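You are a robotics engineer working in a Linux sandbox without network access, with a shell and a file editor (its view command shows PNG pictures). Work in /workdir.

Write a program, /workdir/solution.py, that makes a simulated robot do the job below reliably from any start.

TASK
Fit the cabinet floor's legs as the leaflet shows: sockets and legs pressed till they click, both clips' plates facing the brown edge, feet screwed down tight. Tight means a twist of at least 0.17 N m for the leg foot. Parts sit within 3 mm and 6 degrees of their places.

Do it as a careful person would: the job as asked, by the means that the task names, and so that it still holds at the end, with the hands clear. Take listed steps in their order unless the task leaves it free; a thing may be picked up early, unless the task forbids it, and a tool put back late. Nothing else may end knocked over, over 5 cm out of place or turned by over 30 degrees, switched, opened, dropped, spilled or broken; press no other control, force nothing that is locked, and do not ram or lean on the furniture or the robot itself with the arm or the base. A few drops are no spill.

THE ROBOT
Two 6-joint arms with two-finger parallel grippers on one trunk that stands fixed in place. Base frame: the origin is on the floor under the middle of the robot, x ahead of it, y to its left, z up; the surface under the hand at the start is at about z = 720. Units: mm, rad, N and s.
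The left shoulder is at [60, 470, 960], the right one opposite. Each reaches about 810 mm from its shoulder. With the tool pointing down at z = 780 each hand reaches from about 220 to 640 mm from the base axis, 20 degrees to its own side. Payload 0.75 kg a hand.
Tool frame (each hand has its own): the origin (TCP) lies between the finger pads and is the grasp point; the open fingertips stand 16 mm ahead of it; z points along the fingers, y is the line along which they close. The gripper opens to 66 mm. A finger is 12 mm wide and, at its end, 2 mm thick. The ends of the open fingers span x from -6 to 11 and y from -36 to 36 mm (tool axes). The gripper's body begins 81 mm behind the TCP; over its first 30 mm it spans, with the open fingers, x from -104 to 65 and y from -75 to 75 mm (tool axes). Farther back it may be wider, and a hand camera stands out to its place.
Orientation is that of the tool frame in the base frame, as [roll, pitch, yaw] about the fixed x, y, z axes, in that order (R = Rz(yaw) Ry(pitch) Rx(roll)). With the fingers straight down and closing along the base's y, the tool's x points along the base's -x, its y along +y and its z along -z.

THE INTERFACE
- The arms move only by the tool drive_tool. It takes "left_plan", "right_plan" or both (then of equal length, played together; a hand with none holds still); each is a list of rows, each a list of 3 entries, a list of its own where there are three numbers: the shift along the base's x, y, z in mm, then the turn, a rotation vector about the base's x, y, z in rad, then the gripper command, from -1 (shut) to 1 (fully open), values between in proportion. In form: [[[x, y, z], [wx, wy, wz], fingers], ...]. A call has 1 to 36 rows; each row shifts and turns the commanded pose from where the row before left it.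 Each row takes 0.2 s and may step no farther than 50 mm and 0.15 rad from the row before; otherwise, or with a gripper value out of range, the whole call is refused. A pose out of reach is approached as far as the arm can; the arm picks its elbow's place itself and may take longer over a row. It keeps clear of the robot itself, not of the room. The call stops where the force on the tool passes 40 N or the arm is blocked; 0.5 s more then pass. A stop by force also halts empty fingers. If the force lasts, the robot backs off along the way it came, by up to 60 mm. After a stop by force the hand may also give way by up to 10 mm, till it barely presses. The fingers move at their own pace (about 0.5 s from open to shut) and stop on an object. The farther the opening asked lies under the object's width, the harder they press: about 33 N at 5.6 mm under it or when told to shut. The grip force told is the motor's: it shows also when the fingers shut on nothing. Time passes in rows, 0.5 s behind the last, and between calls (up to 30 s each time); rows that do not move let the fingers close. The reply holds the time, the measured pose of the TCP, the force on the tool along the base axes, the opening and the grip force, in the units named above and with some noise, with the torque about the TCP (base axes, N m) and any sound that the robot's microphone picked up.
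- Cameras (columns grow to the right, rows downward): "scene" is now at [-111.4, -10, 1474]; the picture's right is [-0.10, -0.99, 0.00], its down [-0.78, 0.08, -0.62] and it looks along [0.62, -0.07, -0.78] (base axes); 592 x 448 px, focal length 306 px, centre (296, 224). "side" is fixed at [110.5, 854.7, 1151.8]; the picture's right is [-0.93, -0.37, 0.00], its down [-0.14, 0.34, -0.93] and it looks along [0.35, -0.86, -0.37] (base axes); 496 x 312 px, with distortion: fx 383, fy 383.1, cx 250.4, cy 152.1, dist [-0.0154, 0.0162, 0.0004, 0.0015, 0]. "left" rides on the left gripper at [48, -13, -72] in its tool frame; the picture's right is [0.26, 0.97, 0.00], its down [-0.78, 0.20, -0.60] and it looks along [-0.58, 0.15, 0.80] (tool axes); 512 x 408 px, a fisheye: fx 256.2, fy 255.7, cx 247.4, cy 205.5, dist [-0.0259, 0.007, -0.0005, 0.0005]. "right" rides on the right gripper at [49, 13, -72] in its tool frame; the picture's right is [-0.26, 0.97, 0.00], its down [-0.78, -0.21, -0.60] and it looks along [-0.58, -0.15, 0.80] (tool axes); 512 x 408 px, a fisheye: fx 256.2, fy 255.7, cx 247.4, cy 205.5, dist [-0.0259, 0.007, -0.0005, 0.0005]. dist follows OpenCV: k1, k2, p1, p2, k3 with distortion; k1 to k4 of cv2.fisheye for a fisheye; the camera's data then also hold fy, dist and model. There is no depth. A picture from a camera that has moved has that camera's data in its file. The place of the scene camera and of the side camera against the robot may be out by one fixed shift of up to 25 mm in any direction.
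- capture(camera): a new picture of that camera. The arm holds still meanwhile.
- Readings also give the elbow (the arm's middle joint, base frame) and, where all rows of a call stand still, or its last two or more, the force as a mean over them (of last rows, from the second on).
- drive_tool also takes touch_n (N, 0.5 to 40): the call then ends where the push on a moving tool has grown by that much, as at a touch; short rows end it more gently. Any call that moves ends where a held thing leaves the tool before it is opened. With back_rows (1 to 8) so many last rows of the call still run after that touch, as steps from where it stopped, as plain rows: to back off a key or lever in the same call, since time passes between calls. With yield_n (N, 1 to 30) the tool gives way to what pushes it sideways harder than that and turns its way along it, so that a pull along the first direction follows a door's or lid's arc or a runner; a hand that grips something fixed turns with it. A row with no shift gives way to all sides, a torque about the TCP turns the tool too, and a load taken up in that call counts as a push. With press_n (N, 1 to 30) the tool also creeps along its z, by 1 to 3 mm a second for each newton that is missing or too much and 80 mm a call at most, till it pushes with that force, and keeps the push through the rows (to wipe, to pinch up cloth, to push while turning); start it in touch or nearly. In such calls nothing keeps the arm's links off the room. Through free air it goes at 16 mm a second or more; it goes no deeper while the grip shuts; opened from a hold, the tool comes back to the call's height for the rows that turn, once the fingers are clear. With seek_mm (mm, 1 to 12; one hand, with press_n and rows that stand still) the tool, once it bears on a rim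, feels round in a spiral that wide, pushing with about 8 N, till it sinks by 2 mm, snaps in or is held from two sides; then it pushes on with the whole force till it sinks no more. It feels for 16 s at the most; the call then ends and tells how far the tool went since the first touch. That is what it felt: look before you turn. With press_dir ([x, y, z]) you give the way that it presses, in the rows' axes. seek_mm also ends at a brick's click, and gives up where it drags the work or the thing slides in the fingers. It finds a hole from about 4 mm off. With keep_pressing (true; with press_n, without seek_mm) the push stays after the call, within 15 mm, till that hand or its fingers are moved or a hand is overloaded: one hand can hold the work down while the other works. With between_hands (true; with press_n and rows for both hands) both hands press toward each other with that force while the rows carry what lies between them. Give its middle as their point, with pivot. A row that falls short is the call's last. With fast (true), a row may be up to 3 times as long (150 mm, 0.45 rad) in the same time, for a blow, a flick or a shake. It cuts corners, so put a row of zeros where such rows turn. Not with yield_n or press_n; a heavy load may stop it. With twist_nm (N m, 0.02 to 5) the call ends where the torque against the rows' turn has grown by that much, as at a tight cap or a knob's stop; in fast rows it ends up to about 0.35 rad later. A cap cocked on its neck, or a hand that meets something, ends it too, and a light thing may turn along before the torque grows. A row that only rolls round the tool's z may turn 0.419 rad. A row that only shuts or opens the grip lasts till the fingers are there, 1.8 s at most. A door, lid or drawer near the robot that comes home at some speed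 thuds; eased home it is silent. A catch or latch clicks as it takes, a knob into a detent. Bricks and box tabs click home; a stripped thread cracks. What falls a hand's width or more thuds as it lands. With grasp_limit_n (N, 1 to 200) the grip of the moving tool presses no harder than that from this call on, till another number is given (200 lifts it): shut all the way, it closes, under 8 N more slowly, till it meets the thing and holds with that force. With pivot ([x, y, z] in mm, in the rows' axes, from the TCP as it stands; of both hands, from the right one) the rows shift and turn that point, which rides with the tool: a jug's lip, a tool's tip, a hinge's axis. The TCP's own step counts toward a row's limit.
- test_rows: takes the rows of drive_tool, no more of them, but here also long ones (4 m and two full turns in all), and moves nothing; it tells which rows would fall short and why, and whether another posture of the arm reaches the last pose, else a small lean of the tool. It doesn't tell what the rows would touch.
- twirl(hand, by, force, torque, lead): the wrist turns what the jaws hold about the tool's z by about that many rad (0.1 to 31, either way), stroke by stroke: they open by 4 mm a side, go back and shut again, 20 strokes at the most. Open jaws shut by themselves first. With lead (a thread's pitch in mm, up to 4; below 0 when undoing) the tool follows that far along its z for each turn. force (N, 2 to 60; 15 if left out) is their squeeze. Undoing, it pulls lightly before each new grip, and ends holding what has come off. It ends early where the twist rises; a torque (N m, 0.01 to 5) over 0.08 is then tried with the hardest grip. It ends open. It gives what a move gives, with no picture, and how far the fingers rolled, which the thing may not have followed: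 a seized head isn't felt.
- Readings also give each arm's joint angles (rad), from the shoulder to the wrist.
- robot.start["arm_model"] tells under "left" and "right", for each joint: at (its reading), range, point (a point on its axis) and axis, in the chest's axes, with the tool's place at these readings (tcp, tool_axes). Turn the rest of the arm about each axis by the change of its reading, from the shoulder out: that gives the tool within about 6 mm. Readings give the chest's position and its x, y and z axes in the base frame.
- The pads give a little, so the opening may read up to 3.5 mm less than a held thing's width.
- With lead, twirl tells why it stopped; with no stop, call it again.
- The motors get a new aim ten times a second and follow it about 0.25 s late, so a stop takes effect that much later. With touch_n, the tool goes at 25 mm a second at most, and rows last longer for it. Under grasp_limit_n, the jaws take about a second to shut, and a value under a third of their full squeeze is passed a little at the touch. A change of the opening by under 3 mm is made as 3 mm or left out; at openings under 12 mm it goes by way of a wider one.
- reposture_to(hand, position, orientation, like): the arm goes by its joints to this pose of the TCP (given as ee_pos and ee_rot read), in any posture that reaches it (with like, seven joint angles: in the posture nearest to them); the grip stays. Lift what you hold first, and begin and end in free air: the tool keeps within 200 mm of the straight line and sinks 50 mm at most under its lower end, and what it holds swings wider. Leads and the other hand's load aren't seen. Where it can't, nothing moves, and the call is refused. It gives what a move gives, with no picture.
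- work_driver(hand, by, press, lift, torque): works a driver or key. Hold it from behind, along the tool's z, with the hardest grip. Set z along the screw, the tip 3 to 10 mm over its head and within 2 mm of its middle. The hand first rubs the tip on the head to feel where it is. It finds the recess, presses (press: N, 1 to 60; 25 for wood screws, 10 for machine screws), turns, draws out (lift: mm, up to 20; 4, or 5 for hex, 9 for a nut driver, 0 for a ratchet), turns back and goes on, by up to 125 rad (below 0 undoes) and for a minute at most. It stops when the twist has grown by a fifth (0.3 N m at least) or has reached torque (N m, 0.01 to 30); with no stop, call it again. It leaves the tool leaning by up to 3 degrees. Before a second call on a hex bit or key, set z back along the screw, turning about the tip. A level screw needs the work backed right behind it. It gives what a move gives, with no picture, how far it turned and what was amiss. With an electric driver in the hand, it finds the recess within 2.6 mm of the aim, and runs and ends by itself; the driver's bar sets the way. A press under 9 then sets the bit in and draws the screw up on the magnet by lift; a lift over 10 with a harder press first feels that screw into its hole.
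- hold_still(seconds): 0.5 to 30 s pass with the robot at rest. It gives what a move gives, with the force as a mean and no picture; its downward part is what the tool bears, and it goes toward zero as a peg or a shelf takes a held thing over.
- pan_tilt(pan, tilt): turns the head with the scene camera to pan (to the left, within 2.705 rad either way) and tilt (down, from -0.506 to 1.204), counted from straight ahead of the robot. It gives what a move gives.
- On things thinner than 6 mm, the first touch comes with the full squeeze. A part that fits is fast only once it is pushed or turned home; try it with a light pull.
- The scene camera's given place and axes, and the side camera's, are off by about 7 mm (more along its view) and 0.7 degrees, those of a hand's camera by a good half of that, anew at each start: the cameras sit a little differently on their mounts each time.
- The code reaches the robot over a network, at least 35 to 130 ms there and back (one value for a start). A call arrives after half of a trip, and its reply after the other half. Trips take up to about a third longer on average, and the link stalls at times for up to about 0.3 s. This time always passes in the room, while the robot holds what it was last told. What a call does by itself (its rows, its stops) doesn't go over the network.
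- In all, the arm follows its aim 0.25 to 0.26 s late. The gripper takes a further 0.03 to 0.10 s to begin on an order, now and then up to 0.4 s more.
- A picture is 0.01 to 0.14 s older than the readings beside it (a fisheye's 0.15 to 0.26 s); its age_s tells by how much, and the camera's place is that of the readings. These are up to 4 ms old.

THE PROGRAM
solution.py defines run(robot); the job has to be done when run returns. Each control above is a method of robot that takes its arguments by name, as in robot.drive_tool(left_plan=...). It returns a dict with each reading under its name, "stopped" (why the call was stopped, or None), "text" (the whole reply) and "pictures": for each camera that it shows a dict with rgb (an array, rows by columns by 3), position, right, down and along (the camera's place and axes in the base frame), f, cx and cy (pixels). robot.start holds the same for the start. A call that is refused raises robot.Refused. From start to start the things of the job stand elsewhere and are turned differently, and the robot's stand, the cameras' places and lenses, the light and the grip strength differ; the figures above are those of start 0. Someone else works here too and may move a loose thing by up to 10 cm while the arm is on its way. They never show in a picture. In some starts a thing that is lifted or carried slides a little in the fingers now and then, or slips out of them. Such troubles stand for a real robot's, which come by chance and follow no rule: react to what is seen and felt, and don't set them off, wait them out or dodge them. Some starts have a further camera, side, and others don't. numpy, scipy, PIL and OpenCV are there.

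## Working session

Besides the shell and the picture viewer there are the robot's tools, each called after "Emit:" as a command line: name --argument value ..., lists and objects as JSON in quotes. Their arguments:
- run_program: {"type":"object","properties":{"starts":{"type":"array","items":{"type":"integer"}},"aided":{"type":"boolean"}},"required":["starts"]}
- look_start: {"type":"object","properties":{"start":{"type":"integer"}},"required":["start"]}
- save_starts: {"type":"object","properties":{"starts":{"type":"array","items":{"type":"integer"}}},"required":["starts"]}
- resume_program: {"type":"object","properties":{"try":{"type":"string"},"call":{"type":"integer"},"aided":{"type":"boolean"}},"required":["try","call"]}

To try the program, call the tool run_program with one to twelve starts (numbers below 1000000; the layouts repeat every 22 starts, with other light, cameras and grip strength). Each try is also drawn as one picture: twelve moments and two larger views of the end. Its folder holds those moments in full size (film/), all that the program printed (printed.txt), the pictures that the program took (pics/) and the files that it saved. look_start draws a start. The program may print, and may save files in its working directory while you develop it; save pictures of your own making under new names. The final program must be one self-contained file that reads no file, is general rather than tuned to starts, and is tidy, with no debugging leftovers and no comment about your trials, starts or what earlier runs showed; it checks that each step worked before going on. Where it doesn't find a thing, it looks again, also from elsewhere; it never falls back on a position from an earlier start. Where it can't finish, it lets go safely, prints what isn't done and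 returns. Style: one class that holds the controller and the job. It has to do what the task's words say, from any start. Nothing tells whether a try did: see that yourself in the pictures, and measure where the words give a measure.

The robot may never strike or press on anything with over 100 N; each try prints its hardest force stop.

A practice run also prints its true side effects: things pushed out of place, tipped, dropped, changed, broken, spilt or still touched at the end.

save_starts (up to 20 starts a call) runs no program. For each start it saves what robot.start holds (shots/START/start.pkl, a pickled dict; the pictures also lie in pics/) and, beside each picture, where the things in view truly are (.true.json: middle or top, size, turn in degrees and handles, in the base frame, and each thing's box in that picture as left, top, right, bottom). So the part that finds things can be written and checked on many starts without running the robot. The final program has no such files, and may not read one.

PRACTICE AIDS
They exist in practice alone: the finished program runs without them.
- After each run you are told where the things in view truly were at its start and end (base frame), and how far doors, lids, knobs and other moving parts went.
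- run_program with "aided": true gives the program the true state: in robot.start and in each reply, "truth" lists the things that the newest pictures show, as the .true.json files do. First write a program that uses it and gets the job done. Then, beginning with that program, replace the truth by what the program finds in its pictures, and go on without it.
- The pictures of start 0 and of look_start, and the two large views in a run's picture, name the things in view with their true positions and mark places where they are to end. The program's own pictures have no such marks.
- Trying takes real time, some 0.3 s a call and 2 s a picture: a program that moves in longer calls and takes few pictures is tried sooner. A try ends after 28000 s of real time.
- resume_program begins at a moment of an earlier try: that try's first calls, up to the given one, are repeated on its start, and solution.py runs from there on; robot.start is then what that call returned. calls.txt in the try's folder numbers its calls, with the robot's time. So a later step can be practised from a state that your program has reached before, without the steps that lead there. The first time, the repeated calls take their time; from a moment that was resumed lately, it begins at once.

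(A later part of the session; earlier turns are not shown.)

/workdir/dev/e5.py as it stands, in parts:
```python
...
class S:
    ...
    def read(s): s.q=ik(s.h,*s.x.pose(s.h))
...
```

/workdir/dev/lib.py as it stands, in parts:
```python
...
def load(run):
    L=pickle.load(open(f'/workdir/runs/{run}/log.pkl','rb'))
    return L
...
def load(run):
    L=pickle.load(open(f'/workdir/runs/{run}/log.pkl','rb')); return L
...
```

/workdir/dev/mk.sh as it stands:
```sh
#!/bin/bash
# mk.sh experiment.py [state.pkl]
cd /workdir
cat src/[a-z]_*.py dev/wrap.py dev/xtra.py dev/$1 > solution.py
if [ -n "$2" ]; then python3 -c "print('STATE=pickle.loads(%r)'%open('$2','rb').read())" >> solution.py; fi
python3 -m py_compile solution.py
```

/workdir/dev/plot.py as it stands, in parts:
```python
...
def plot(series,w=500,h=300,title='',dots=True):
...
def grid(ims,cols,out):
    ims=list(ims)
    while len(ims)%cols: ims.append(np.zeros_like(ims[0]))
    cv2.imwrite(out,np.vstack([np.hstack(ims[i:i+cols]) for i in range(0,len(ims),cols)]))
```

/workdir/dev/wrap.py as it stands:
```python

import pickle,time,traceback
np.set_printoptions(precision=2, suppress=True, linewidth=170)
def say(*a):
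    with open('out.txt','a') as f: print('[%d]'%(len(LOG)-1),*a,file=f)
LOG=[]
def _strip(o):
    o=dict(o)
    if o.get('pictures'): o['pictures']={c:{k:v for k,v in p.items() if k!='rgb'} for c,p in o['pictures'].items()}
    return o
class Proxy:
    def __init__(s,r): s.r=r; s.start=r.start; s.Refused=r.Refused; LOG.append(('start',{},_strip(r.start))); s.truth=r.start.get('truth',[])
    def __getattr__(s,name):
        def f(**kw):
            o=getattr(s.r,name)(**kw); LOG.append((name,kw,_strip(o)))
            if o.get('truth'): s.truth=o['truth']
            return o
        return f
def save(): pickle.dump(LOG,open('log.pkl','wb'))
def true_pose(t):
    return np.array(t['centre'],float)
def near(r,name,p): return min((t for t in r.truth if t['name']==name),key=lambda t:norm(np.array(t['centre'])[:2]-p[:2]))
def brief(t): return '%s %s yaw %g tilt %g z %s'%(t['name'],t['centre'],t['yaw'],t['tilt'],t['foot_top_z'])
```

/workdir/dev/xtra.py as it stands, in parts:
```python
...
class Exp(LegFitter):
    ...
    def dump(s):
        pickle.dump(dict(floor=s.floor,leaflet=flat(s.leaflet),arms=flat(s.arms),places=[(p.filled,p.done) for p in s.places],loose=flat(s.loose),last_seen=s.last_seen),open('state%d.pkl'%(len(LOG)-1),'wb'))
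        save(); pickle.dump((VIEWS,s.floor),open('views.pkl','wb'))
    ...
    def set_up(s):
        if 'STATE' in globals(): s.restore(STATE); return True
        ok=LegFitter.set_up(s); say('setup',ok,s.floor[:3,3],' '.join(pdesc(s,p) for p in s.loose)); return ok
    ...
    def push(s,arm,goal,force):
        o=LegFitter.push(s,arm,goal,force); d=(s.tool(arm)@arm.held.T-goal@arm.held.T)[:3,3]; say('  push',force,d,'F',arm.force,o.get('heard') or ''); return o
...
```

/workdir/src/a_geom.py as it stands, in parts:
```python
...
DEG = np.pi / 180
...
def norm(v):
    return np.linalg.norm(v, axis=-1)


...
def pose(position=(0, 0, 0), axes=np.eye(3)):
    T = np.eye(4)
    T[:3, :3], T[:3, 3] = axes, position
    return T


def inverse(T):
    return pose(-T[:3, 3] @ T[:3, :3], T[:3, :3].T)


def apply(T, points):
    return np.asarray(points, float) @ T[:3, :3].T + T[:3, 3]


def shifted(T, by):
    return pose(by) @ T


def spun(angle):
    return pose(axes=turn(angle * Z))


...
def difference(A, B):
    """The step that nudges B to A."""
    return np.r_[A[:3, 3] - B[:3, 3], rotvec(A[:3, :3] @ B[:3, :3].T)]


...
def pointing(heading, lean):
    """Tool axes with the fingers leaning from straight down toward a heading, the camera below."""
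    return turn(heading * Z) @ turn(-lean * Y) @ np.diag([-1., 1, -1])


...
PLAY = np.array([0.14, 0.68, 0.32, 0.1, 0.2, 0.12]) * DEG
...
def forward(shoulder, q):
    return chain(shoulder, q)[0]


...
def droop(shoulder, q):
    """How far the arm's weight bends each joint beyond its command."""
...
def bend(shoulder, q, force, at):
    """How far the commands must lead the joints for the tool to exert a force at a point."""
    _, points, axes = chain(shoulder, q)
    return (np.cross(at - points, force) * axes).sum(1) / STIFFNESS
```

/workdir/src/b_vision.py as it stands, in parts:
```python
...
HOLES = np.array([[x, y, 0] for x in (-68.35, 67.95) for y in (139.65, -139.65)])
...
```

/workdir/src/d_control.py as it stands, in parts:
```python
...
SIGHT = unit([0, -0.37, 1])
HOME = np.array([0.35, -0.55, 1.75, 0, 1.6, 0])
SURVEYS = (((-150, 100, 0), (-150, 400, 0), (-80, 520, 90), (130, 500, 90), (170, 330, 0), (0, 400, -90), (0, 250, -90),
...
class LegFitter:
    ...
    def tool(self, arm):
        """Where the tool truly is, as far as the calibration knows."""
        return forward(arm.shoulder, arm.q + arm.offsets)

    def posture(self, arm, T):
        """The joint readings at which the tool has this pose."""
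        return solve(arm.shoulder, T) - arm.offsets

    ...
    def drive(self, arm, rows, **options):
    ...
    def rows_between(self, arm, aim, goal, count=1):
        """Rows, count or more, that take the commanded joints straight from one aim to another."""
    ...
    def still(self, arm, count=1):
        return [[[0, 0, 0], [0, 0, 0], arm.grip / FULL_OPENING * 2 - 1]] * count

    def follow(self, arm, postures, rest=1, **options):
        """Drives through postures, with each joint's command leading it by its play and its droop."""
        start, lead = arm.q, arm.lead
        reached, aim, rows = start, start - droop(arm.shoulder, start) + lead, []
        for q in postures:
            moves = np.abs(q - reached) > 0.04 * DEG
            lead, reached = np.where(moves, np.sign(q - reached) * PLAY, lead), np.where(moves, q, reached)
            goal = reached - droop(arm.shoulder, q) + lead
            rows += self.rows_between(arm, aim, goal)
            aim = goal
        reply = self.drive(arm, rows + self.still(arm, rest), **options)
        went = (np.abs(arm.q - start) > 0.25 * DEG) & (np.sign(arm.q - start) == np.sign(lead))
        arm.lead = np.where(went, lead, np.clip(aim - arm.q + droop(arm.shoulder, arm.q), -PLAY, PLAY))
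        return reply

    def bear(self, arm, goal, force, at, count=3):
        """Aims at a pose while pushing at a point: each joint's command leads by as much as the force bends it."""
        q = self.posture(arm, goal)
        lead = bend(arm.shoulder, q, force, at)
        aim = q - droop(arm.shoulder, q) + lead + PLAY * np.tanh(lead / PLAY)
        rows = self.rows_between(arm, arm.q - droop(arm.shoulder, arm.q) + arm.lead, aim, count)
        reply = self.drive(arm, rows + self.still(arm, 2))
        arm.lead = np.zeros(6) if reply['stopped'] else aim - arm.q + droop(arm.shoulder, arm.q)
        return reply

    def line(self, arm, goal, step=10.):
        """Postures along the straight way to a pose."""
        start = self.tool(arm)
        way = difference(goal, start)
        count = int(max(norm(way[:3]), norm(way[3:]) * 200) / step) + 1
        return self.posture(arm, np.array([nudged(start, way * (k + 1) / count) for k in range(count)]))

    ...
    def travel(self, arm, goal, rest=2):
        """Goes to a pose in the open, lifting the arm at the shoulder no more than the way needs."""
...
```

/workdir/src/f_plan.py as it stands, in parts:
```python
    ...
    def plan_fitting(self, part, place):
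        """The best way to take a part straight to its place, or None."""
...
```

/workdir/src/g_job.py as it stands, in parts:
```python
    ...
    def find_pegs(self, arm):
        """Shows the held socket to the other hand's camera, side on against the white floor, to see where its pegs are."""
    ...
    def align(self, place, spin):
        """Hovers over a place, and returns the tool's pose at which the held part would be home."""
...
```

```bash
cd /workdir && grep -l "seek_mm" runs/*/solution.py dev/*.py; grep -h "press_n" dev/*.py | cut -c1-220; cat dev/e9.py dev/e10.py
```

```text
        say('press'); o=step([0,0,0],n=15,still=0,press_n=10); say([l for l in o['text'].split('\n') if not l.startswith(('left_','right_','chest','head'))]); step([0,0,0]); 
        o=step([0,0,0],n=15,still=0,press_n=30); step([0,0,0]); step([0,0,10]); step([0,0,10]); step([0,0,10]); step([0,0,30])
        o=J.drive(A,[STILL]*6,press_n=n,press_dir=[0,0,-1]); tell(J,A,o,'press %d'%n)
def main(r,J):
    J.restore(STATE); seed(J,r); pl=place_of(J,SOCKET,0); A=pl.arm
    P=nearest(J,SOCKET,[556,423]); G,w=xplan(J,pl,P,[0,15],range(0,360,10)); pick(J,A,SOCKET,P,G)
    goal=align(J,pl,w); say('settle',J.go(A,shifted(goal,13*Z),.7)); J.dump()
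    for k in (11,9,7,5,3,1):
        o=J.follow(A,J.line(A,shifted(goal,k*Z))); tell(J,A,o,k)
    show(J,r,pl)
    for n in (8,14,20,26,30):
        o=J.drive(A,[STILL]*6,press_n=n,press_dir=[0,0,-1]); tell(J,A,o,'press %d'%n)
    show(J,r,pl)
def press(J,r,pl,goal,forces):
    A=pl.arm
    for n in forces:
        T=J.tool(A); g=pose(T[:3,3],goal[:3,:3]); at=apply(g@A.held.T,[0,0,0])
        o=J.bear(A,g,-n*Z,at); tell(J,A,o,'bear %d'%n)
        if 'snap' in str(o.get('heard')): break
    o=J.bear(A,J.tool(A),0*Z,at); tell(J,A,o,'ease')
def leave(J,pl):
    A=pl.arm; J.set_fingers(A,pl.kind.width+14); A.held=None; pl.filled=True; J.go(A,J.tool(A)@pose(-60*Z),0)
def main(r,J):
    J.restore(STATE); seed(J,r); pl=place_of(J,SOCKET,0); A=pl.arm
    P=nearest(J,SOCKET,[556,423]); G,w=xplan(J,pl,P,[0,15],range(0,360,10)); pick(J,A,SOCKET,P,G)
    goal=align(J,pl,w); say('settle',J.go(A,shifted(goal,13*Z),.7))
    for k in (11,9,7,5):
        o=J.follow(A,J.line(A,shifted(goal,k*Z))); tell(J,A,o,k)
    press(J,r,pl,goal,(5,10,15,20,25,30,34)); leave(J,pl); show(J,r,pl); J.dump()
    pl=place_of(J,LEG,0); P=nearest(J,LEG,[466,287]); say(brief(near(r,'cabinet leg',P[:3,3])))
    G,w=xplan(J,pl,P,[45,55,65],range(0,360,10)); pick(J,A,LEG,P,G)
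    goal=align(J,pl,w); say('settle',J.go(A,shifted(goal,23*Z),.7)); J.dump()
    for k in (20,17,14,11,8,5):
        o=J.follow(A,J.line(A,shifted(goal,k*Z))); tell(J,A,o,k)
    show(J,r,pl)
    press(J,r,pl,goal,(5,10,15,20,25,30,34)); show(J,r,pl); leave(J,pl); show(J,r,pl); J.dump()
```

```bash
cd /workdir && cat > dev/e14.py <<'E'
def main(r,J):
    J.set_up(); A=J.arms[1]; pl=J.places[1]
    J.travel(A,shifted(J.floor@pl.local@spun(0.3)@inverse(A.held.T),70*Z) if 0 else shifted(J.floor@pose(HOLES[1]+[0,0,0],pointing(.4,0)),110*Z))
    def go(tag,d,n,rest=1,**k):
        P=[]
        for i in range(n):
            o=J.drive(A,[[list(map(float,d)),[0,0,0],-1]]+J.still(A,rest),**k); P.append(np.r_[o['right_ee_pos'],np.array(o['right_joint angles'])[[0,1,3,4,5,6]]/DEG])
        P=np.array(P); say(tag,'\n',np.diff(P,axis=0)); 
    go('pre',[0,0,-8],3)
    go('still',[0,0,0],8)
    go('tiny',[0,0,-.02],8)
    go('stairs',[0,0,-1],16)
    go('stairs touch',[0,0,-1],14,touch_n=40)
    go('stairs rest0',[0,0,-1],12,rest=0)
    go('stairs rest6',[0,0,-1],12,rest=6)
E
dev/mk.sh e14.py runs/017_start1/state76.pkl
```

```text
(no output)
```

Emit:
resume_program --try "017_start1" --call 76 --aided true

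```text
start 1: the program ran to its end; ended at 268 s after 74 calls; force stops 0; side effects: leg socket3 is still touched; picture: runs/018_start1/film.png
truly, at the start (base frame, mm): toe-kick clip middle [334.0, 497.0, 734.0], turned -122.0 degrees; toe-kick clip middle [427.0, -193.0, 739.0], turned 18.0 degrees; leg socket middle [330.0, 320.0, 750.0], turned -32.0 degrees; cabinet leg middle [562.0, 500.0, 743.0], turned 90.0 degrees; leg foot middle [420.0, 494.0, 735.0], turned 129.0 degrees; leg socket middle [465.0, -431.0, 737.0], turned -175.0 degrees; cabinet leg middle [538.0, -447.0, 736.0], turned -15.0 degrees; leg foot middle [341.0, -302.0, 747.0], turned -167.0 degrees; leg socket middle [497.0, 279.0, 749.0], turned 117.0 degrees; cabinet leg middle [308.0, 408.0, 748.0], turned -89.0 degrees; leg foot middle [388.0, 405.0, 747.0], turned 178.0 degrees; leg socket middle [531.0, -285.0, 749.0], turned 168.0 degrees; cabinet leg middle [292.0, -374.0, 746.0], turned -180.0 degrees; leg foot middle [425.0, -267.0, 747.0], turned -101.0 degrees; cabinet floor middle [460.0, 40.0, 741.0], turned -90.0 degrees; cabinet legs kit board middle [460.0, 40.0, 734.0], turned -90.0 degrees
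truly, at the end (base frame, mm): toe-kick clip middle [334.0, 497.0, 734.0], turned -122.0 degrees; toe-kick clip middle [427.0, -193.0, 739.0], turned 18.0 degrees; leg socket middle [330.0, 320.0, 750.0], turned -32.0 degrees; cabinet leg middle [562.0, 500.0, 743.0], turned 90.0 degrees; leg foot middle [420.0, 494.0, 735.0], turned 129.0 degrees; leg socket middle [465.0, -431.0, 737.0], turned -175.0 degrees; cabinet leg middle [538.0, -447.0, 736.0], turned -15.0 degrees; leg foot middle [341.0, -302.0, 747.0], turned -167.0 degrees; leg socket middle [497.0, 279.0, 749.0], turned 117.0 degrees; cabinet leg middle [308.0, 408.0, 748.0], turned -91.0 degrees; leg foot middle [388.0, 405.0, 747.0], turned 178.0 degrees; leg socket middle [395.0, -101.0, 771.0], turned 145.0 degrees; cabinet leg middle [292.0, -374.0, 746.0], turned -180.0 degrees; leg foot middle [425.0, -267.0, 747.0], turned -101.0 degrees; cabinet floor middle [460.0, 40.0, 741.0], turned -90.0 degrees; cabinet legs kit board middle [460.0, 40.0, 734.0], turned -90.0 degrees
```

```bash
cd /workdir; cat runs/018*/out.txt
```

```text
[4] pre 
 [[ 1.5   1.5  -6.8   0.    0.69  0.11 -0.11 -1.09  0.17]
 [-0.2   0.   -7.4   0.    0.63  0.52  0.   -1.09  0.  ]]
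[12] still 
 [[ 0.   -0.1  -0.4   0.    0.11  0.    0.    0.    0.  ]
 [-0.1  -0.1  -0.3   0.    0.    0.06  0.   -0.11  0.  ]
 [-0.1  -0.1  -0.2   0.    0.    0.    0.    0.    0.  ]
 [-0.1  -0.1   0.    0.    0.    0.    0.    0.    0.  ]
 [-0.1  -0.1  -0.5   0.    0.    0.    0.    0.    0.  ]
 [-0.1  -0.1  -0.3   0.    0.06  0.    0.    0.    0.  ]
 [-0.1   0.   -0.1   0.    0.    0.11  0.    0.    0.  ]]
[20] tiny 
 [[ 0.    0.   -0.2   0.    0.    0.    0.    0.    0.  ]
 [-0.2  -0.2   0.1   0.    0.    0.    0.    0.    0.  ]
 [ 0.    0.   -0.2   0.    0.    0.    0.    0.    0.  ]
 [ 0.    0.   -0.1   0.    0.    0.    0.    0.    0.  ]
 [ 0.   -0.1  -0.1   0.    0.11  0.    0.    0.    0.  ]
 [ 0.2   0.1  -0.5   0.    0.    0.    0.    0.    0.  ]
 [-0.1   0.   -0.1   0.    0.    0.    0.    0.    0.  ]]
[36] stairs 
 [[ 0.    0.1  -1.    0.    0.11  0.    0.   -0.11  0.  ]
 [-0.2  -0.2  -0.7   0.    0.06  0.    0.   -0.06  0.  ]
 [ 0.4   0.3  -0.4   0.    0.11  0.    0.   -0.11  0.11]
 [ 0.4   0.5  -0.3   0.    0.    0.    0.   -0.23  0.  ]
 [-0.1  -0.1  -1.7   0.    0.11  0.11  0.   -0.06  0.  ]
 [ 0.3   0.2  -1.3   0.    0.17  0.    0.   -0.23  0.  ]
 [ 0.1   0.6  -0.2   0.    0.    0.    0.   -0.17  0.  ]
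 [-0.2  -0.1  -0.3   0.    0.    0.    0.    0.    0.  ]
 [-0.4  -0.9  -1.9   0.    0.    0.4   0.   -0.4   0.  ]
 [-0.3   0.   -1.1   0.    0.11  0.    0.    0.    0.  ]
 [ 0.2   0.2  -0.5   0.    0.11  0.    0.   -0.23  0.11]
 [ 0.1   0.   -1.8   0.    0.17  0.11  0.   -0.06  0.  ]
 [-0.1  -0.1  -0.6   0.    0.    0.    0.   -0.11  0.  ]
 [ 0.    0.3  -1.1   0.    0.23  0.    0.   -0.23  0.  ]
 [-0.1  -0.1  -0.3   0.    0.    0.06 -0.11 -0.06  0.  ]]
[50] stairs touch 
 [[ 0.   -0.1  -0.8   0.    0.    0.    0.    0.    0.  ]
 [ 0.3   0.3  -1.2   0.    0.17  0.    0.   -0.29  0.  ]
 [-0.2   0.   -1.9   0.    0.11  0.11  0.   -0.11  0.  ]
 [ 0.1   0.2  -0.4   0.    0.11  0.    0.   -0.11  0.  ]
 [ 0.    0.1  -1.2   0.    0.06  0.    0.   -0.17  0.  ]
 [ 0.   -0.3  -0.6   0.    0.11  0.    0.    0.    0.  ]
 [ 0.2   0.3  -1.6   0.    0.11  0.11  0.   -0.23  0.11]
 [-0.6  -0.4  -1.3   0.    0.11  0.11  0.   -0.17  0.  ]
 [ 0.2   0.2  -0.4   0.    0.    0.    0.   -0.11  0.  ]
 [-0.3  -0.7  -2.    0.    0.17  0.06  0.    0.    0.  ]
 [ 0.1   0.2  -0.2   0.    0.11  0.    0.   -0.23  0.  ]
 [-0.1   0.1  -1.3   0.    0.11  0.    0.   -0.06  0.  ]
 [ 0.2   0.3  -1.1   0.    0.06  0.11  0.   -0.34  0.  ]]
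[62] stairs rest0 
 [[-0.5  -0.3  -0.9   0.    0.11  0.11  0.    0.    0.  ]
 [ 0.1   0.1  -1.4   0.    0.11  0.    0.   -0.23  0.  ]
 [ 0.2   0.3  -0.4   0.    0.    0.    0.   -0.11  0.  ]
 [ 0.1   0.   -1.3   0.    0.17  0.    0.   -0.17  0.06]
 [ 0.1   0.1  -0.5   0.    0.11  0.    0.   -0.11  0.  ]
 [-0.2  -0.1  -1.9   0.    0.11  0.11  0.   -0.11  0.  ]
 [ 0.    0.   -0.4   0.    0.11  0.    0.   -0.06  0.  ]
 [-0.2  -0.3  -0.9   0.    0.    0.17  0.   -0.34  0.  ]
 [-0.2  -0.2  -1.    0.    0.    0.11  0.   -0.17  0.  ]
 [-0.7  -0.7  -2.8   0.    0.29  0.    0.    0.    0.  ]
 [ 0.3   0.3  -0.2   0.    0.11  0.11  0.   -0.23  0.  ]]
[74] stairs rest6 
 [[ 0.   -0.1  -0.4   0.    0.    0.    0.   -0.11  0.  ]
 [-0.1   0.   -1.    0.    0.11  0.06  0.   -0.11  0.  ]
 [-0.1  -0.2  -1.4   0.    0.11  0.    0.   -0.17  0.  ]
 [ 0.1   0.   -0.4   0.    0.11  0.    0.    0.    0.  ]
 [ 0.    0.   -1.3   0.    0.06  0.11  0.   -0.23  0.  ]
 [ 0.   -0.1  -0.5   0.11  0.    0.   -0.06 -0.11  0.  ]
 [ 0.    0.1  -1.3   0.    0.23  0.    0.   -0.06  0.  ]
 [ 0.1   0.1  -1.1   0.    0.11  0.11  0.   -0.23  0.  ]
 [-0.1  -0.2  -1.4   0.    0.06  0.    0.   -0.06  0.  ]
 [-0.4  -0.2  -1.1   0.    0.11  0.    0.   -0.11  0.11]
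 [ 0.4   0.5  -0.3   0.    0.11  0.    0.   -0.23  0.  ]]
```

```bash
cd /workdir && cat dev/e6.py; for r in 007 008 009 010; do echo $r; sed -n '/^def run/,$p' runs/${r}_start0/solution.py | head -3 | cut -c1-150; done; cat dev/plot.py | head -20
```

```text
def run(robot):
    x=X(robot); rec=[]; hs=('left','right')
    P={'left':np.array([450,250,900.]),'right':np.array([450,-250,900.])}
    def jgo(dc,still=0,tag=''):
        kw={}
        for h in hs:
            p0,R0=x.cmd[h]; p,R=fk(h,q0[h]+dc); x.cmd[h]=(p,R)
            kw[h+'_plan']=[[(p-p0).tolist(),lg(R@R0.T).tolist(),1]]+[[[0,0,0],[0,0,0],1]]*still
        o=x.call('drive_tool',**kw); rec.append((tag,dc,[joints(o,h)-q0[h] for h in hs],[ik(h,*x.pose(h))-q0[h] for h in hs]))
    try:
        q0={}
        for h in hs:
            x.call('reposture_to',hand=h,position=P[h].tolist(),orientation=Rot.from_matrix(DOWN).as_euler('xyz').tolist()); x.cmd[h]=(P[h],DOWN); q0[h]=ik(h,P[h],DOWN)
        for rep in range(2):
            jgo(np.radians(-1)*np.ones(6),still=2); 
            for a in list(np.arange(0,3.01,.125))+list(np.arange(2.875,-.01,-.125)): jgo(np.radians(a)*np.ones(6),tag=rep)
    finally:
        pickle.dump(rec,open('rec.pkl','wb')); x.save()
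007
def run(robot):
    x=X(robot); rec=[]; hs=('left','right')
    P={'left':np.array([450,250,900.]),'right':np.array([450,-250,900.])}
008
def run(robot):
    r=Proxy(robot); J=Exp(r)
    try: main(r,J)
009
def run(robot):
    r=Proxy(robot); J=Exp(r)
    try: main(r,J)
010
def run(robot):
    r=Proxy(robot); J=Exp(r)
    try: main(r,J)
import numpy as np,cv2
def plot(series,w=500,h=300,title='',dots=True):
    im=np.full((h,w,3),255,np.uint8); X=np.concatenate([np.asarray(s[0],float) for s in series]); Y=np.concatenate([np.asarray(s[1],float) for s in series])
    x0,x1,y0,y1=X.min(),X.max()+1e-9,Y.min(),Y.max()+1e-9
    f=lambda x,y:(int(45+(x-x0)/(x1-x0)*(w-55)),int(h-20-(y-y0)/(y1-y0)*(h-40)))
    for t in np.linspace(0,1,5):
        y=y0+t*(y1-y0);x=x0+t*(x1-x0);cv2.line(im,f(x0,y),f(x1,y),(225,)*3);cv2.line(im,f(x,y0),f(x,y1),(225,)*3)
        cv2.putText(im,f'{y:.3g}',(0,f(x0,y)[1]+4),0,.38,(0,0,0));cv2.putText(im,f'{x:.3g}',(f(x,y0)[0]-14,h-5),0,.38,(0,0,0))
    for k,s in enumerate(series):
        c=[(200,0,0),(0,0,220),(0,150,0),(0,140,255),(160,0,160),(90,90,90)][k%6]; P=[f(a,b) for a,b in zip(*s)]
        for a,b in zip(P,P[1:]): cv2.line(im,a,b,c,1,16)
        if dots:
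            for a in P: cv2.circle(im,a,2,c,-1)
    cv2.putText(im,title,(50,14),0,.5,(0,0,0)); return im
def grid(ims,cols,out):
    ims=list(ims)
    while len(ims)%cols: ims.append(np.zeros_like(ims[0]))
    cv2.imwrite(out,np.vstack([np.hstack(ims[i:i+cols]) for i in range(0,len(ims),cols)]))
```

```bash
cd /workdir && cat > dev/j5.py <<'E'
import pickle,numpy as np
exec(open('/workdir/dev/plot.py').read())
rec=pickle.load(open('/workdir/runs/007_start0/rec.pkl','rb'))
ims=[]
for j in range(6):
    S=[]
    for h in (0,1):
        for rep in (0,1):
            r=[x for x in rec if x[0]==rep]
            S.append(([np.degrees(x[1][j]) for x in r],[np.degrees(x[3][h][j]-x[1][j]) for x in r]))
    ims.append(plot(S,520,380,'joint %d: q-c vs c'%j))
grid(ims,3,'/workdir/tmp/a.png')
E
python3 dev/j5.py
```

```text
(no output)
```

View /workdir/tmp/a.png

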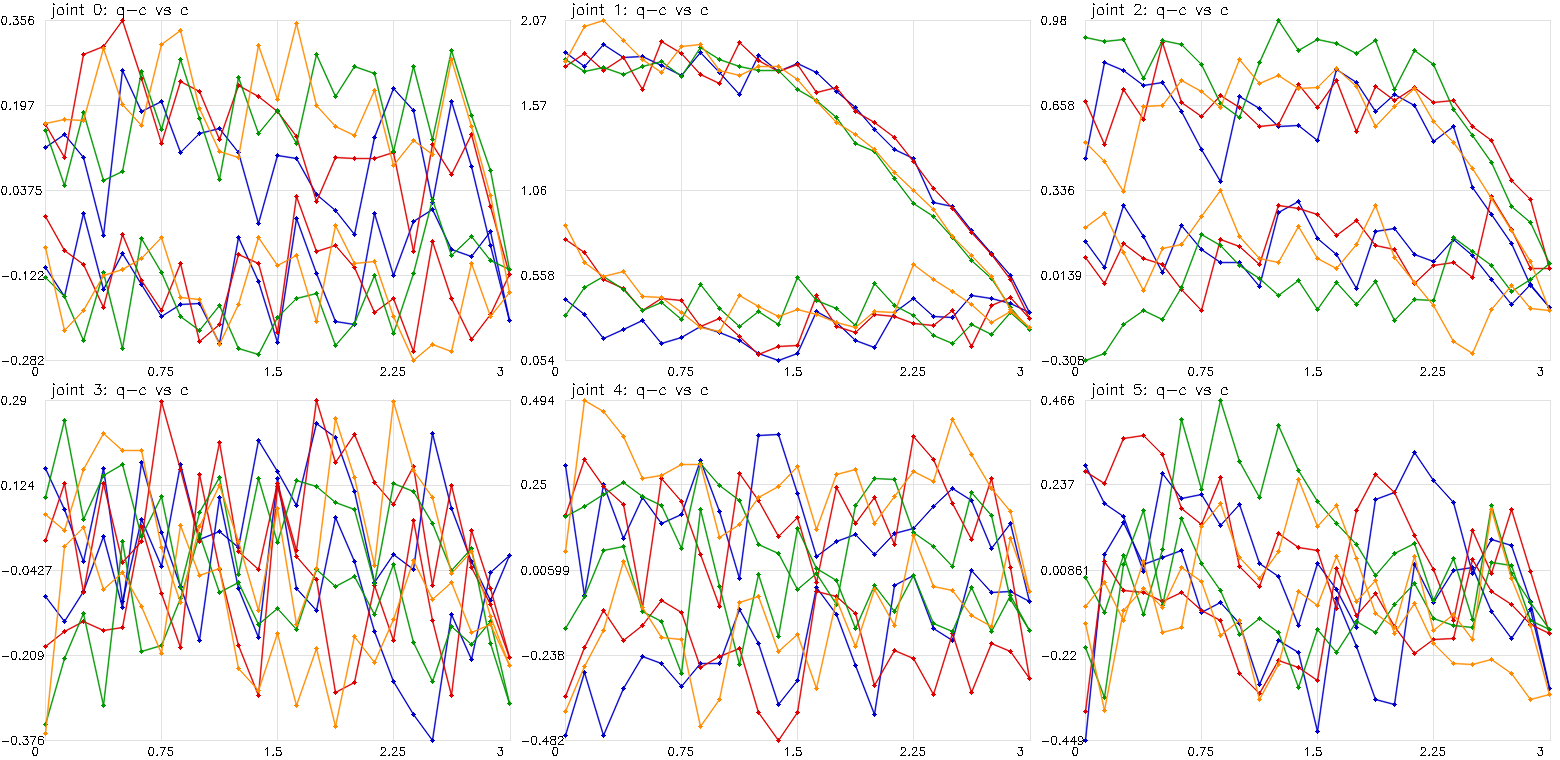

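```bash
cd /workdir && cat > dev/e15.py <<'E'
def main(r,J):
    J.set_up(); A=J.arms[1]; pl=J.places[1]
    G=shifted(J.floor@pose(HOLES[1],pointing(.4,0)),60*Z); J.travel(A,G); q=J.posture(A,G)
    s=np.sign(J.posture(A,shifted(G,-Z))-q+1e-6); aim=q-droop(A.shoulder,q)
    def rows(a,b,n):
        P=[forward(A.shoulder,x) for x in np.linspace(a,b,n+1)]
        return [[d[:3].tolist(),d[3:].tolist(),-1] for d in (difference(y,x) for x,y in zip(P,P[1:]))]
    def test(tag,back,n,rest=1,reps=8):
        P=[]
        for i in range(reps):
            o=J.drive(A,rows(aim,back,2)+J.still(A,1)+rows(back,aim,n)+J.still(A,rest)); P.append(np.r_[o['right_ee_pos'],np.array(o['right_joint angles'])[[0,1,3,4,5,6]]/DEG])
        P=np.array(P); say(tag,n,rest,'mean',P.mean(0)[:3],'std',P.std(0,ddof=1))
    d=np.array([.7,2,1.3,1,1.5,1])*DEG*s
    up=J.posture(A,shifted(G,22*Z))-q+aim
    for n in (1,3,8): test('all',aim-d,n)
    for n in (1,3,8): test('all2',aim-2*d,n)
    for n in (1,3,8): test('up',up,n)
    test('all2',aim-2*d,3,0)
E
dev/mk.sh e15.py runs/017_start1/state76.pkl
```

```text
(no output)
```

Emit:
resume_program --try "017_start1" --call 76

```text
start 1: the program ran to its end; ended at 241 s after 26 calls; force stops 0; side effects: leg socket3 is still touched; picture: runs/019_start1/film.png
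truly, at the start (base frame, mm): toe-kick clip middle [334.0, 497.0, 734.0], turned -122.0 degrees; toe-kick clip middle [427.0, -193.0, 739.0], turned 18.0 degrees; leg socket middle [330.0, 320.0, 750.0], turned -32.0 degrees; cabinet leg middle [562.0, 500.0, 743.0], turned 90.0 degrees; leg foot middle [420.0, 494.0, 735.0], turned 129.0 degrees; leg socket middle [465.0, -431.0, 737.0], turned -175.0 degrees; cabinet leg middle [538.0, -447.0, 736.0], turned -15.0 degrees; leg foot middle [341.0, -302.0, 747.0], turned -167.0 degrees; leg socket middle [497.0, 279.0, 749.0], turned 117.0 degrees; cabinet leg middle [308.0, 408.0, 748.0], turned -89.0 degrees; leg foot middle [388.0, 405.0, 747.0], turned 178.0 degrees; leg socket middle [531.0, -285.0, 749.0], turned 168.0 degrees; cabinet leg middle [292.0, -374.0, 746.0], turned -180.0 degrees; leg foot middle [425.0, -267.0, 747.0], turned -101.0 degrees; cabinet floor middle [460.0, 40.0, 741.0], turned -90.0 degrees; cabinet legs kit board middle [460.0, 40.0, 734.0], turned -90.0 degrees
truly, at the end (base frame, mm): toe-kick clip middle [334.0, 497.0, 734.0], turned -122.0 degrees; toe-kick clip middle [427.0, -193.0, 739.0], turned 18.0 degrees; leg socket middle [330.0, 320.0, 750.0], turned -32.0 degrees; cabinet leg middle [562.0, 500.0, 743.0], turned 90.0 degrees; leg foot middle [420.0, 494.0, 735.0], turned 129.0 degrees; leg socket middle [465.0, -431.0, 737.0], turned -175.0 degrees; cabinet leg middle [538.0, -447.0, 736.0], turned -15.0 degrees; leg foot middle [341.0, -302.0, 747.0], turned -167.0 degrees; leg socket middle [497.0, 279.0, 749.0], turned 117.0 degrees; cabinet leg middle [308.0, 408.0, 748.0], turned -89.0 degrees; leg foot middle [388.0, 405.0, 747.0], turned 178.0 degrees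; leg socket middle [397.0, -101.0, 799.0], turned 145.0 degrees; cabinet leg middle [292.0, -374.0, 746.0], turned -180.0 degrees; leg foot middle [425.0, -267.0, 747.0], turned -101.0 degrees; cabinet floor middle [460.0, 40.0, 741.0], turned -90.0 degrees; cabinet legs kit board middle [460.0, 40.0, 734.0], turned -90.0 degrees
Traceback (most recent call last):
  File "solution.py", line 1746, in run
    try: main(r,J)
         ~~~~^^^^^
  File "solution.py", line 1764, in main
    for n in (1,3,8): test('all2',aim-2*d,n)
                      ~~~~^^^^^^^^^^^^^^^^^^
  File "solution.py", line 1759, in test
    o=J.drive(A,rows(aim,back,2)+J.still(A,1)+rows(back,aim,n)+J.still(A,rest)); P.append(np.r_[o['right_ee_pos'],np.array(o['right_joint angles'])[[0,1,3,4,5,6]]/DEG])
  File "solution.py", line 1704, in drive
    o=LegFitter.drive(s,arm,rows,**k)
  File "solution.py", line 816, in drive
    reply = self.take_in(self.robot.drive_tool(**{arm.name + '_plan': rows[first:first + 36]}, **options))
                         ~~~~~~~~~~~~~~~~~~~~~^^^^^^^^^^^^^^^^^^^^^^^^^^^^^^^^^^^^^^^^^^^^^^^^^^^^^^^^^^^
  File "solution.py", line 1642, in f
    o=getattr(s.r,name)(**kw); LOG.append((name,kw,_strip(o)))
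Refused: row 4 steps farther than a row can; nothing moved
```

```bash
cd /workdir; cat runs/019*/out.txt
```

```text
[9] all 1 1 mean [400.71 -96.12 815.22] std [1.41 0.98 1.22 0.1  0.12 0.34 0.06 0.14 0.24]
[17] all 3 1 mean [400.93 -96.11 816.  ] std [0.47 0.56 0.77 0.07 0.16 0.22 0.03 0.19 0.14]
[25] all 8 1 mean [401.09 -96.85 816.16] std [0.36 0.42 1.12 0.03 0.14 0.11 0.09 0.1  0.09]
[25] CRASH "solution.py", line 816, in drive
    reply = self.take_in(self.robot.drive_tool(**{arm.name + '_plan': rows[first:first + 36]}, **options))
                         ~~~~~~~~~~~~~~~~~~~~~^^^^^^^^^^^^^^^^^^^^^^^^^^^^^^^^^^^^^^^^^^^^^^^^^^^^^^^^^^^
  File "solution.py", line 1642, in f
    o=getattr(s.r,name)(**kw); LOG.append((name,kw,_strip(o)))
    return self._answer()
           ~~~~~~~~~~~~^^
Refused: row 4 steps farther than a row can; nothing moved
```

```bash
cd /workdir && cp -r src tmp/src_017 && python3 - <<'E'
import re
def sub(f,a,b):
    s=open(f).read(); assert s.count(a)==1,(f,a[:60],s.count(a)); open(f,'w').write(s.replace(a,b))
f='src/d_control.py'
s=open(f).read()
a=s.index("    def bear(self"); b=s.index("    def line(self")
s=s[:a]+'''    def aim_of(self, arm):
        """The joints' present commands."""
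        return arm.q - droop(arm.shoulder, arm.q) + arm.lead

    def steer(self, arm, stages, rest=1, **options):
        """Takes the joints' commands through stages, each an aim and the least number of rows to it. For use in touch."""
        aim, rows = self.aim_of(arm), []
        for goal, count in stages:
            rows += self.rows_between(arm, aim, goal, count)
            aim = goal
        reply = self.drive(arm, rows + self.still(arm, rest), **options)
        arm.lead = np.zeros(6) if reply['stopped'] else aim - arm.q + droop(arm.shoulder, arm.q)
        return reply

    def bear(self, arm, goal, force, at, count=3):
        """Aims at a pose while pushing at a point: each joint's command leads by as much as the force bends it."""
        q = self.posture(arm, goal)
        lead = bend(arm.shoulder, q, force, at)
        return self.steer(arm, [(q - droop(arm.shoulder, q) + lead + PLAY * np.tanh(lead / PLAY), count)], 2)

    def home_in(self, arm, goal, tip, within, aim=None, tries=7):
        """Comes down to a pose with slow run-ups, till a point of the tool is close to its mark. Returns the aim.

        Each joint arrives the way it turns in a descent, so that the tool can go on down without swerving.
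        """
        q = self.posture(arm, goal)
        way = np.where(self.posture(arm, shifted(goal, -Z)) < q, -1, 1)
        aim = q - droop(arm.shoulder, q) + way * PLAY if aim is None else aim
        for attempt in range(tries):
            back = aim - way * RUN_UP
            self.steer(arm, [(np.where(np.arange(6) == 1, back, self.aim_of(arm)), 2), (back, 2), (aim, 9)])
            error = apply(self.tool(arm), tip) - apply(goal, tip)
            if attempt == tries - 1 or (norm(error[:2]) < within + 0.06 * attempt and abs(error[2]) < 1.4
                                        and norm(difference(self.tool(arm), goal)[3:]) < 0.8 * DEG):
                break
            aim = aim + max(0.85 ** (attempt + 1), 0.6) * (q - arm.q)
        return aim

    def sink(self, arm, by, rows):
        """Lowers the commands, and with them the tool or its push."""
        q = self.posture(arm, shifted(self.tool(arm), -by * Z))
        return self.steer(arm, [(q - droop(arm.shoulder, q) + arm.lead, rows)])

'''+s[b:]
s=s.replace("        reached, aim, rows = start, start - droop(arm.shoulder, start) + lead, []","        reached, aim, rows = start, self.aim_of(arm), []")
s=s.replace("HOME = np","RUN_UP = np.array([0.7, 2.3, 1.2, 0.8, 1.3, 0.9]) * DEG\nHOME = np")
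open(f,'w').write(s)
E
cat > dev/e16.py <<'E'
def main(r,J):
    J.set_up(); A=J.arms[1]; pl=J.places[1]; K=pl.kind
    J.find_pegs(A); route=J.plan_fitting(A.held,pl); spin=inverse(J.floor@pl.local)@route.goal
    J.travel(A,shifted(J.floor@pl.local@spin@inverse(A.held.T),(K.entry+24)*Z),0); J.dump()
    rng=np.random.default_rng(0)
    for k in range(26):
        if k%4==0: goal=J.align(pl,spin); aim=None
        off=np.r_[rng.uniform(-1,1,2)*(0 if k<4 else 1.6),0]
        g=shifted(goal,off); tip=apply(A.held.T,-17*Z); n=len(LOG)
        aim=J.home_in(A,shifted(g,(K.entry+2)*Z),tip,.5 if k<8 else .9); n=len(LOG)-n
        E=lambda:apply(J.tool(A),tip)-apply(goal,tip)-K.entry*Z
        e0=E(); J.sink(A,6.5,7); e1=E(); F=A.force; e2=''
        if e1[2]>-2.7: J.sink(A,3,3); e2=E(); F=A.force
        say(k,'n',n,'off',off[:2],'hover',e0,'down',e1,e2,F[2])
        J.sink(A,-18,5)
E
dev/mk.sh e16.py runs/017_start1/state76.pkl
```

```text
(no output)
```

Emit:
resume_program --try "017_start1" --call 76 --aided true

```text
start 1: the program ran to its end; ended at 607 s after 187 calls; force stops 0; side effects: leg socket3 is still touched; picture: runs/020_start1/film.png
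truly, at the start (base frame, mm): toe-kick clip middle [334.0, 497.0, 734.0], turned -122.0 degrees; toe-kick clip middle [427.0, -193.0, 739.0], turned 18.0 degrees; leg socket middle [330.0, 320.0, 750.0], turned -32.0 degrees; cabinet leg middle [562.0, 500.0, 743.0], turned 90.0 degrees; leg foot middle [420.0, 494.0, 735.0], turned 129.0 degrees; leg socket middle [465.0, -431.0, 737.0], turned -175.0 degrees; cabinet leg middle [538.0, -447.0, 736.0], turned -15.0 degrees; leg foot middle [341.0, -302.0, 747.0], turned -167.0 degrees; leg socket middle [497.0, 279.0, 749.0], turned 117.0 degrees; cabinet leg middle [308.0, 408.0, 748.0], turned -89.0 degrees; leg foot middle [388.0, 405.0, 747.0], turned 178.0 degrees; leg socket middle [531.0, -285.0, 749.0], turned 168.0 degrees; cabinet leg middle [292.0, -374.0, 746.0], turned -180.0 degrees; leg foot middle [425.0, -267.0, 747.0], turned -101.0 degrees; cabinet floor middle [460.0, 40.0, 741.0], turned -90.0 degrees; cabinet legs kit board middle [460.0, 40.0, 734.0], turned -90.0 degrees
truly, at the end (base frame, mm): toe-kick clip middle [334.0, 497.0, 734.0], turned -123.0 degrees; toe-kick clip middle [425.0, -201.0, 739.0], turned 24.0 degrees; leg socket middle [330.0, 320.0, 750.0], turned -32.0 degrees; cabinet leg middle [562.0, 501.0, 743.0], turned 90.0 degrees; leg foot middle [420.0, 494.0, 735.0], turned 129.0 degrees; leg socket middle [465.0, -431.0, 737.0], turned -175.0 degrees; cabinet leg middle [538.0, -447.0, 736.0], turned -15.0 degrees; leg foot middle [341.0, -302.0, 747.0], turned -166.0 degrees; leg socket middle [497.0, 279.0, 749.0], turned 117.0 degrees; cabinet leg middle [308.0, 408.0, 748.0], turned -91.0 degrees; leg foot middle [388.0, 405.0, 747.0], turned 178.0 degrees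; leg socket middle [357.0, -116.0, 766.0], turned 80.0 degrees; cabinet leg middle [291.0, -373.0, 745.0], turned -180.0 degrees; leg foot middle [425.0, -267.0, 747.0], turned -101.0 degrees; cabinet floor middle [438.0, 15.0, 741.0], turned -97.0 degrees; cabinet legs kit board middle [460.0, 40.0, 734.0], turned -90.0 degrees
```

```bash
cd /workdir; cat runs/020*/out.txt
```

```text
[1]   hold 0.81 [-2.45 -0.23  1.53  0.83  1.56 -0.33]
[4]   pegs spin 80.0 doubt 1.7 merit 8.4 rival -2.5 score 0.64 True [ 2.1 -0.7 -1. ]
[6]   pegs spin 0.6 doubt 1.3 merit 9.3 rival -3.7 score 0.66 True [ 2.2 -0.8 -1.1]
[8]   pegs spin -0.9 doubt 1.0 merit 8.6 rival -2.2 score 0.70 True [ 2.  -1.  -1.6]
[12]   hold 0.69 [-0.01 -0.02 -0.09  0.24 -0.31 -0.1 ]
[12]   floor 0.93 41 [-0.48  0.3  -0.05] [0.1  0.04 0.1 ] 
[17] 0 n 3 off [ 0. -0.] hover [0.4  0.47 1.62] down [ 0.38  0.6  -1.86] [ 0.27  0.6  -3.86] 7.6
[24] 1 n 4 off [-0. -0.] hover [-0.11  0.29  1.13] down [-0.29  0.43  0.92] [0.26 0.85 1.12] 15.6
[29] 2 n 2 off [0. 0.] hover [-0.23  0.46  1.33] down [-0.35  0.65  0.92] [-0.25  0.75  0.82] 14.7
[36] 3 n 4 off [0. 0.] hover [-0.57  0.13  1.83] down [-0.85  0.16  0.83] [-0.54  1.15  0.63] 15.8
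[39]   hold 0.73 [-0.19  0.1  -0.27 -0.32 -0.42  0.12]
[39]   floor 0.93 44 [-5.26 -2.16  0.59] [-0.1   0.1  -0.58] MOVED
[41]   hold 0.68 [ 0.    0.01  0.01 -0.03  0.02  0.01]
[41]   floor 0.93 41 [-0.18 -0.65  0.21] [-0.18 -0.01 -0.05] 
[45] 4 n 2 off [0.14 1.39] hover [0.37 0.98 2.79] down [ 0.77  1.02 -0.6 ] [ 0.94  0.34 -3.39] 6.5
[51] 5 n 3 off [ 1.01 -1.59] hover [ 1.44 -1.24  2.7 ] down [ 1.62 -0.47  0.89] [1.99 0.17 0.69] 17.6
[56] 6 n 2 off [ 1.14 -1.49] hover [ 0.95 -1.53  2.3 ] down [ 1.57 -0.82  0.7 ] [ 1.87 -0.53  0.7 ] 15.4
[64] 7 n 5 off [ 0.73 -1.04] hover [ 0.91 -1.07  2.4 ] down [ 1.08 -0.22  0.7 ] [1.55 0.53 0.89] 15.8
[67]   hold 0.69 [ 0.02 -0.03 -0.12  0.14  0.09 -0.05]
[67]   floor 0.93 44 [-6.35 -1.73  0.41] [-0.12  0.03 -1.28] MOVED
[69]   hold 0.69 [-0.01  0.   -0.04 -0.01 -0.09  0.  ]
[69]   floor 0.93 43 [-0.16  0.11  0.22] [0.04 0.02 0.06] 
[74] 8 n 3 off [1.16 0.13] hover [1.64 0.41 3.15] down [ 1.05  0.61 -0.14] [ 0.98  0.59 -0.64] 12.0
[80] 9 n 3 off [-0.64 -0.25] hover [-0.39  0.01  2.56] down [-0.06  0.61  0.66] [0.12 0.88 0.65] 16.0
[85] 10 n 2 off [-1.51 -1.2 ] hover [-2.18 -0.89  2.17] down [-2.96 -0.55 -1.02] [-3.06 -1.1  -3.6 ] 7.8
[90] 11 n 2 off [0.55 0.47] hover [0.65 1.31 3.06] down [0.23 1.58 0.96] [0.17 1.7  0.76] 14.4
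[93]   hold 0.68 [-0.02 -0.01 -0.   -0.01 -0.13  0.  ]
[93]   floor 0.93 48 [-7.61 -3.01  0.92] [-0.03 -0.18 -1.46] MOVED
[95]   hold 0.71 [ 0.   -0.   -0.03  0.   -0.04 -0.  ]
[95]   floor 0.93 43 [-0.62 -0.07  0.18] [-0.05 -0.02 -0.04] 
[100] 12 n 3 off [ 0.37 -0.37] hover [ 0.34 -0.81  1.47] down [ 0.45 -1.21 -0.43] [ 0.13 -0.73 -3.72] 8.6
[105] 13 n 2 off [1.59 1.54] hover [1.97 0.9  2.55] down [1.62 1.3  0.95] [1.69 1.55 0.84] 15.4
[110] 14 n 2 off [0.59 0.48] hover [0.18 0.38 2.95] down [-0.27 -0.19  0.86] [0.61 0.6  0.85] 15.6
[116] 15 n 3 off [ 0.6  -0.36] hover [ 0.28 -0.27  2.86] down [ 0.2  -0.13  0.76] [0.33 0.05 0.76] 13.8
[119]   hold 0.68 [-0.    0.01 -0.02 -0.02 -0.05  0.01]
[119]   floor 0.93 46 [-6.73 -2.14  0.57] [-0.09  0.02 -1.32] MOVED
[121]   hold 0.72 [-0.01 -0.01 -0.05 -0.   -0.06  0.  ]
[121]   floor 0.93 43 [-0.17 -0.16  0.1 ] [-0.02  0.06  0.04] 
[125] 16 n 2 off [-1.17  0.71] hover [-1.24  0.17  2.84] down [-0.99  0.61  0.94] [-0.78  0.85  0.83] 15.4
[130] 17 n 2 off [ 0.08 -0.61] hover [0.41 0.28 1.74] down [ 0.69  0.52 -0.66] [ 0.85  0.46 -0.66] 12.5
[136] 18 n 3 off [-0.05  1.25] hover [0.15 1.13 1.44] down [0.49 1.58 0.93] [0.89 2.14 0.93] 15.9
[141] 19 n 2 off [ 1.39 -0.46] hover [ 2.24 -0.7   2.23] down [ 2.53 -0.12  0.83] [2.74 0.07 0.82] 13.2
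[144]   hold 0.72 [-0.01 -0.02 -0.09  0.07 -0.46 -0.03]
[144]   floor 0.93 42 [-4.04 -0.32  1.32] [-0.33  0.03 -0.78] MOVED
[146]   hold 0.70 [-0.01  0.01 -0.02  0.01 -0.06 -0.01]
[146]   floor 0.93 43 [-0.28 -0.69  0.69] [-0.14  0.03  0.05] 
[151] 20 n 3 off [ 0.23 -0.57] hover [ 0.53 -0.6   2.78] down [-0.16 -0.62 -0.71] [-0.12 -0.1  -3.9 ] 6.5
[155] 21 n 1 off [ 0.3  -0.52] hover [-0.07 -1.22  2.39] down [-0.15 -1.27  0.59] [ 0.16 -0.99  0.59] 11.8
[164] 22 n 6 off [-0.35  1.25] hover [0.06 1.61 2.58] down [-0.28  1.47  0.57] [-0.13  1.61  0.57] 16.8
[170] 23 n 3 off [-0.87  0.39] hover [-1.65  0.62  2.48] down [-1.33  1.31  0.47] [-1.15  1.53  0.47] 16.8
[173]   hold 0.71 [-0.11  0.05  0.1  -0.27 -0.49  0.09]
[173]   floor 0.93 45 [-5.78 -2.68  0.61] [-0.18 -0.01 -1.17] MOVED
[175]   hold 0.68 [ 0.01 -0.2   2.23  0.    2.1   0.  ]
[175]   floor 0.91 44 [-0.28 -0.58  0.43] [-0.12  0.    0.05] 
[180] 24 n 3 off [-1.33  1.06] hover [-1.76  1.82  1.59] down [-1.97  1.45 -1.19] [-1.8   1.66 -1.29] 12.5
[186] 25 n 3 off [ 0.92 -0.83] hover [ 0.97 -1.01  2.09] down [-0.11 -0.57 -2.28] [ 0.76 -0.06 -3.18] 10.0
```

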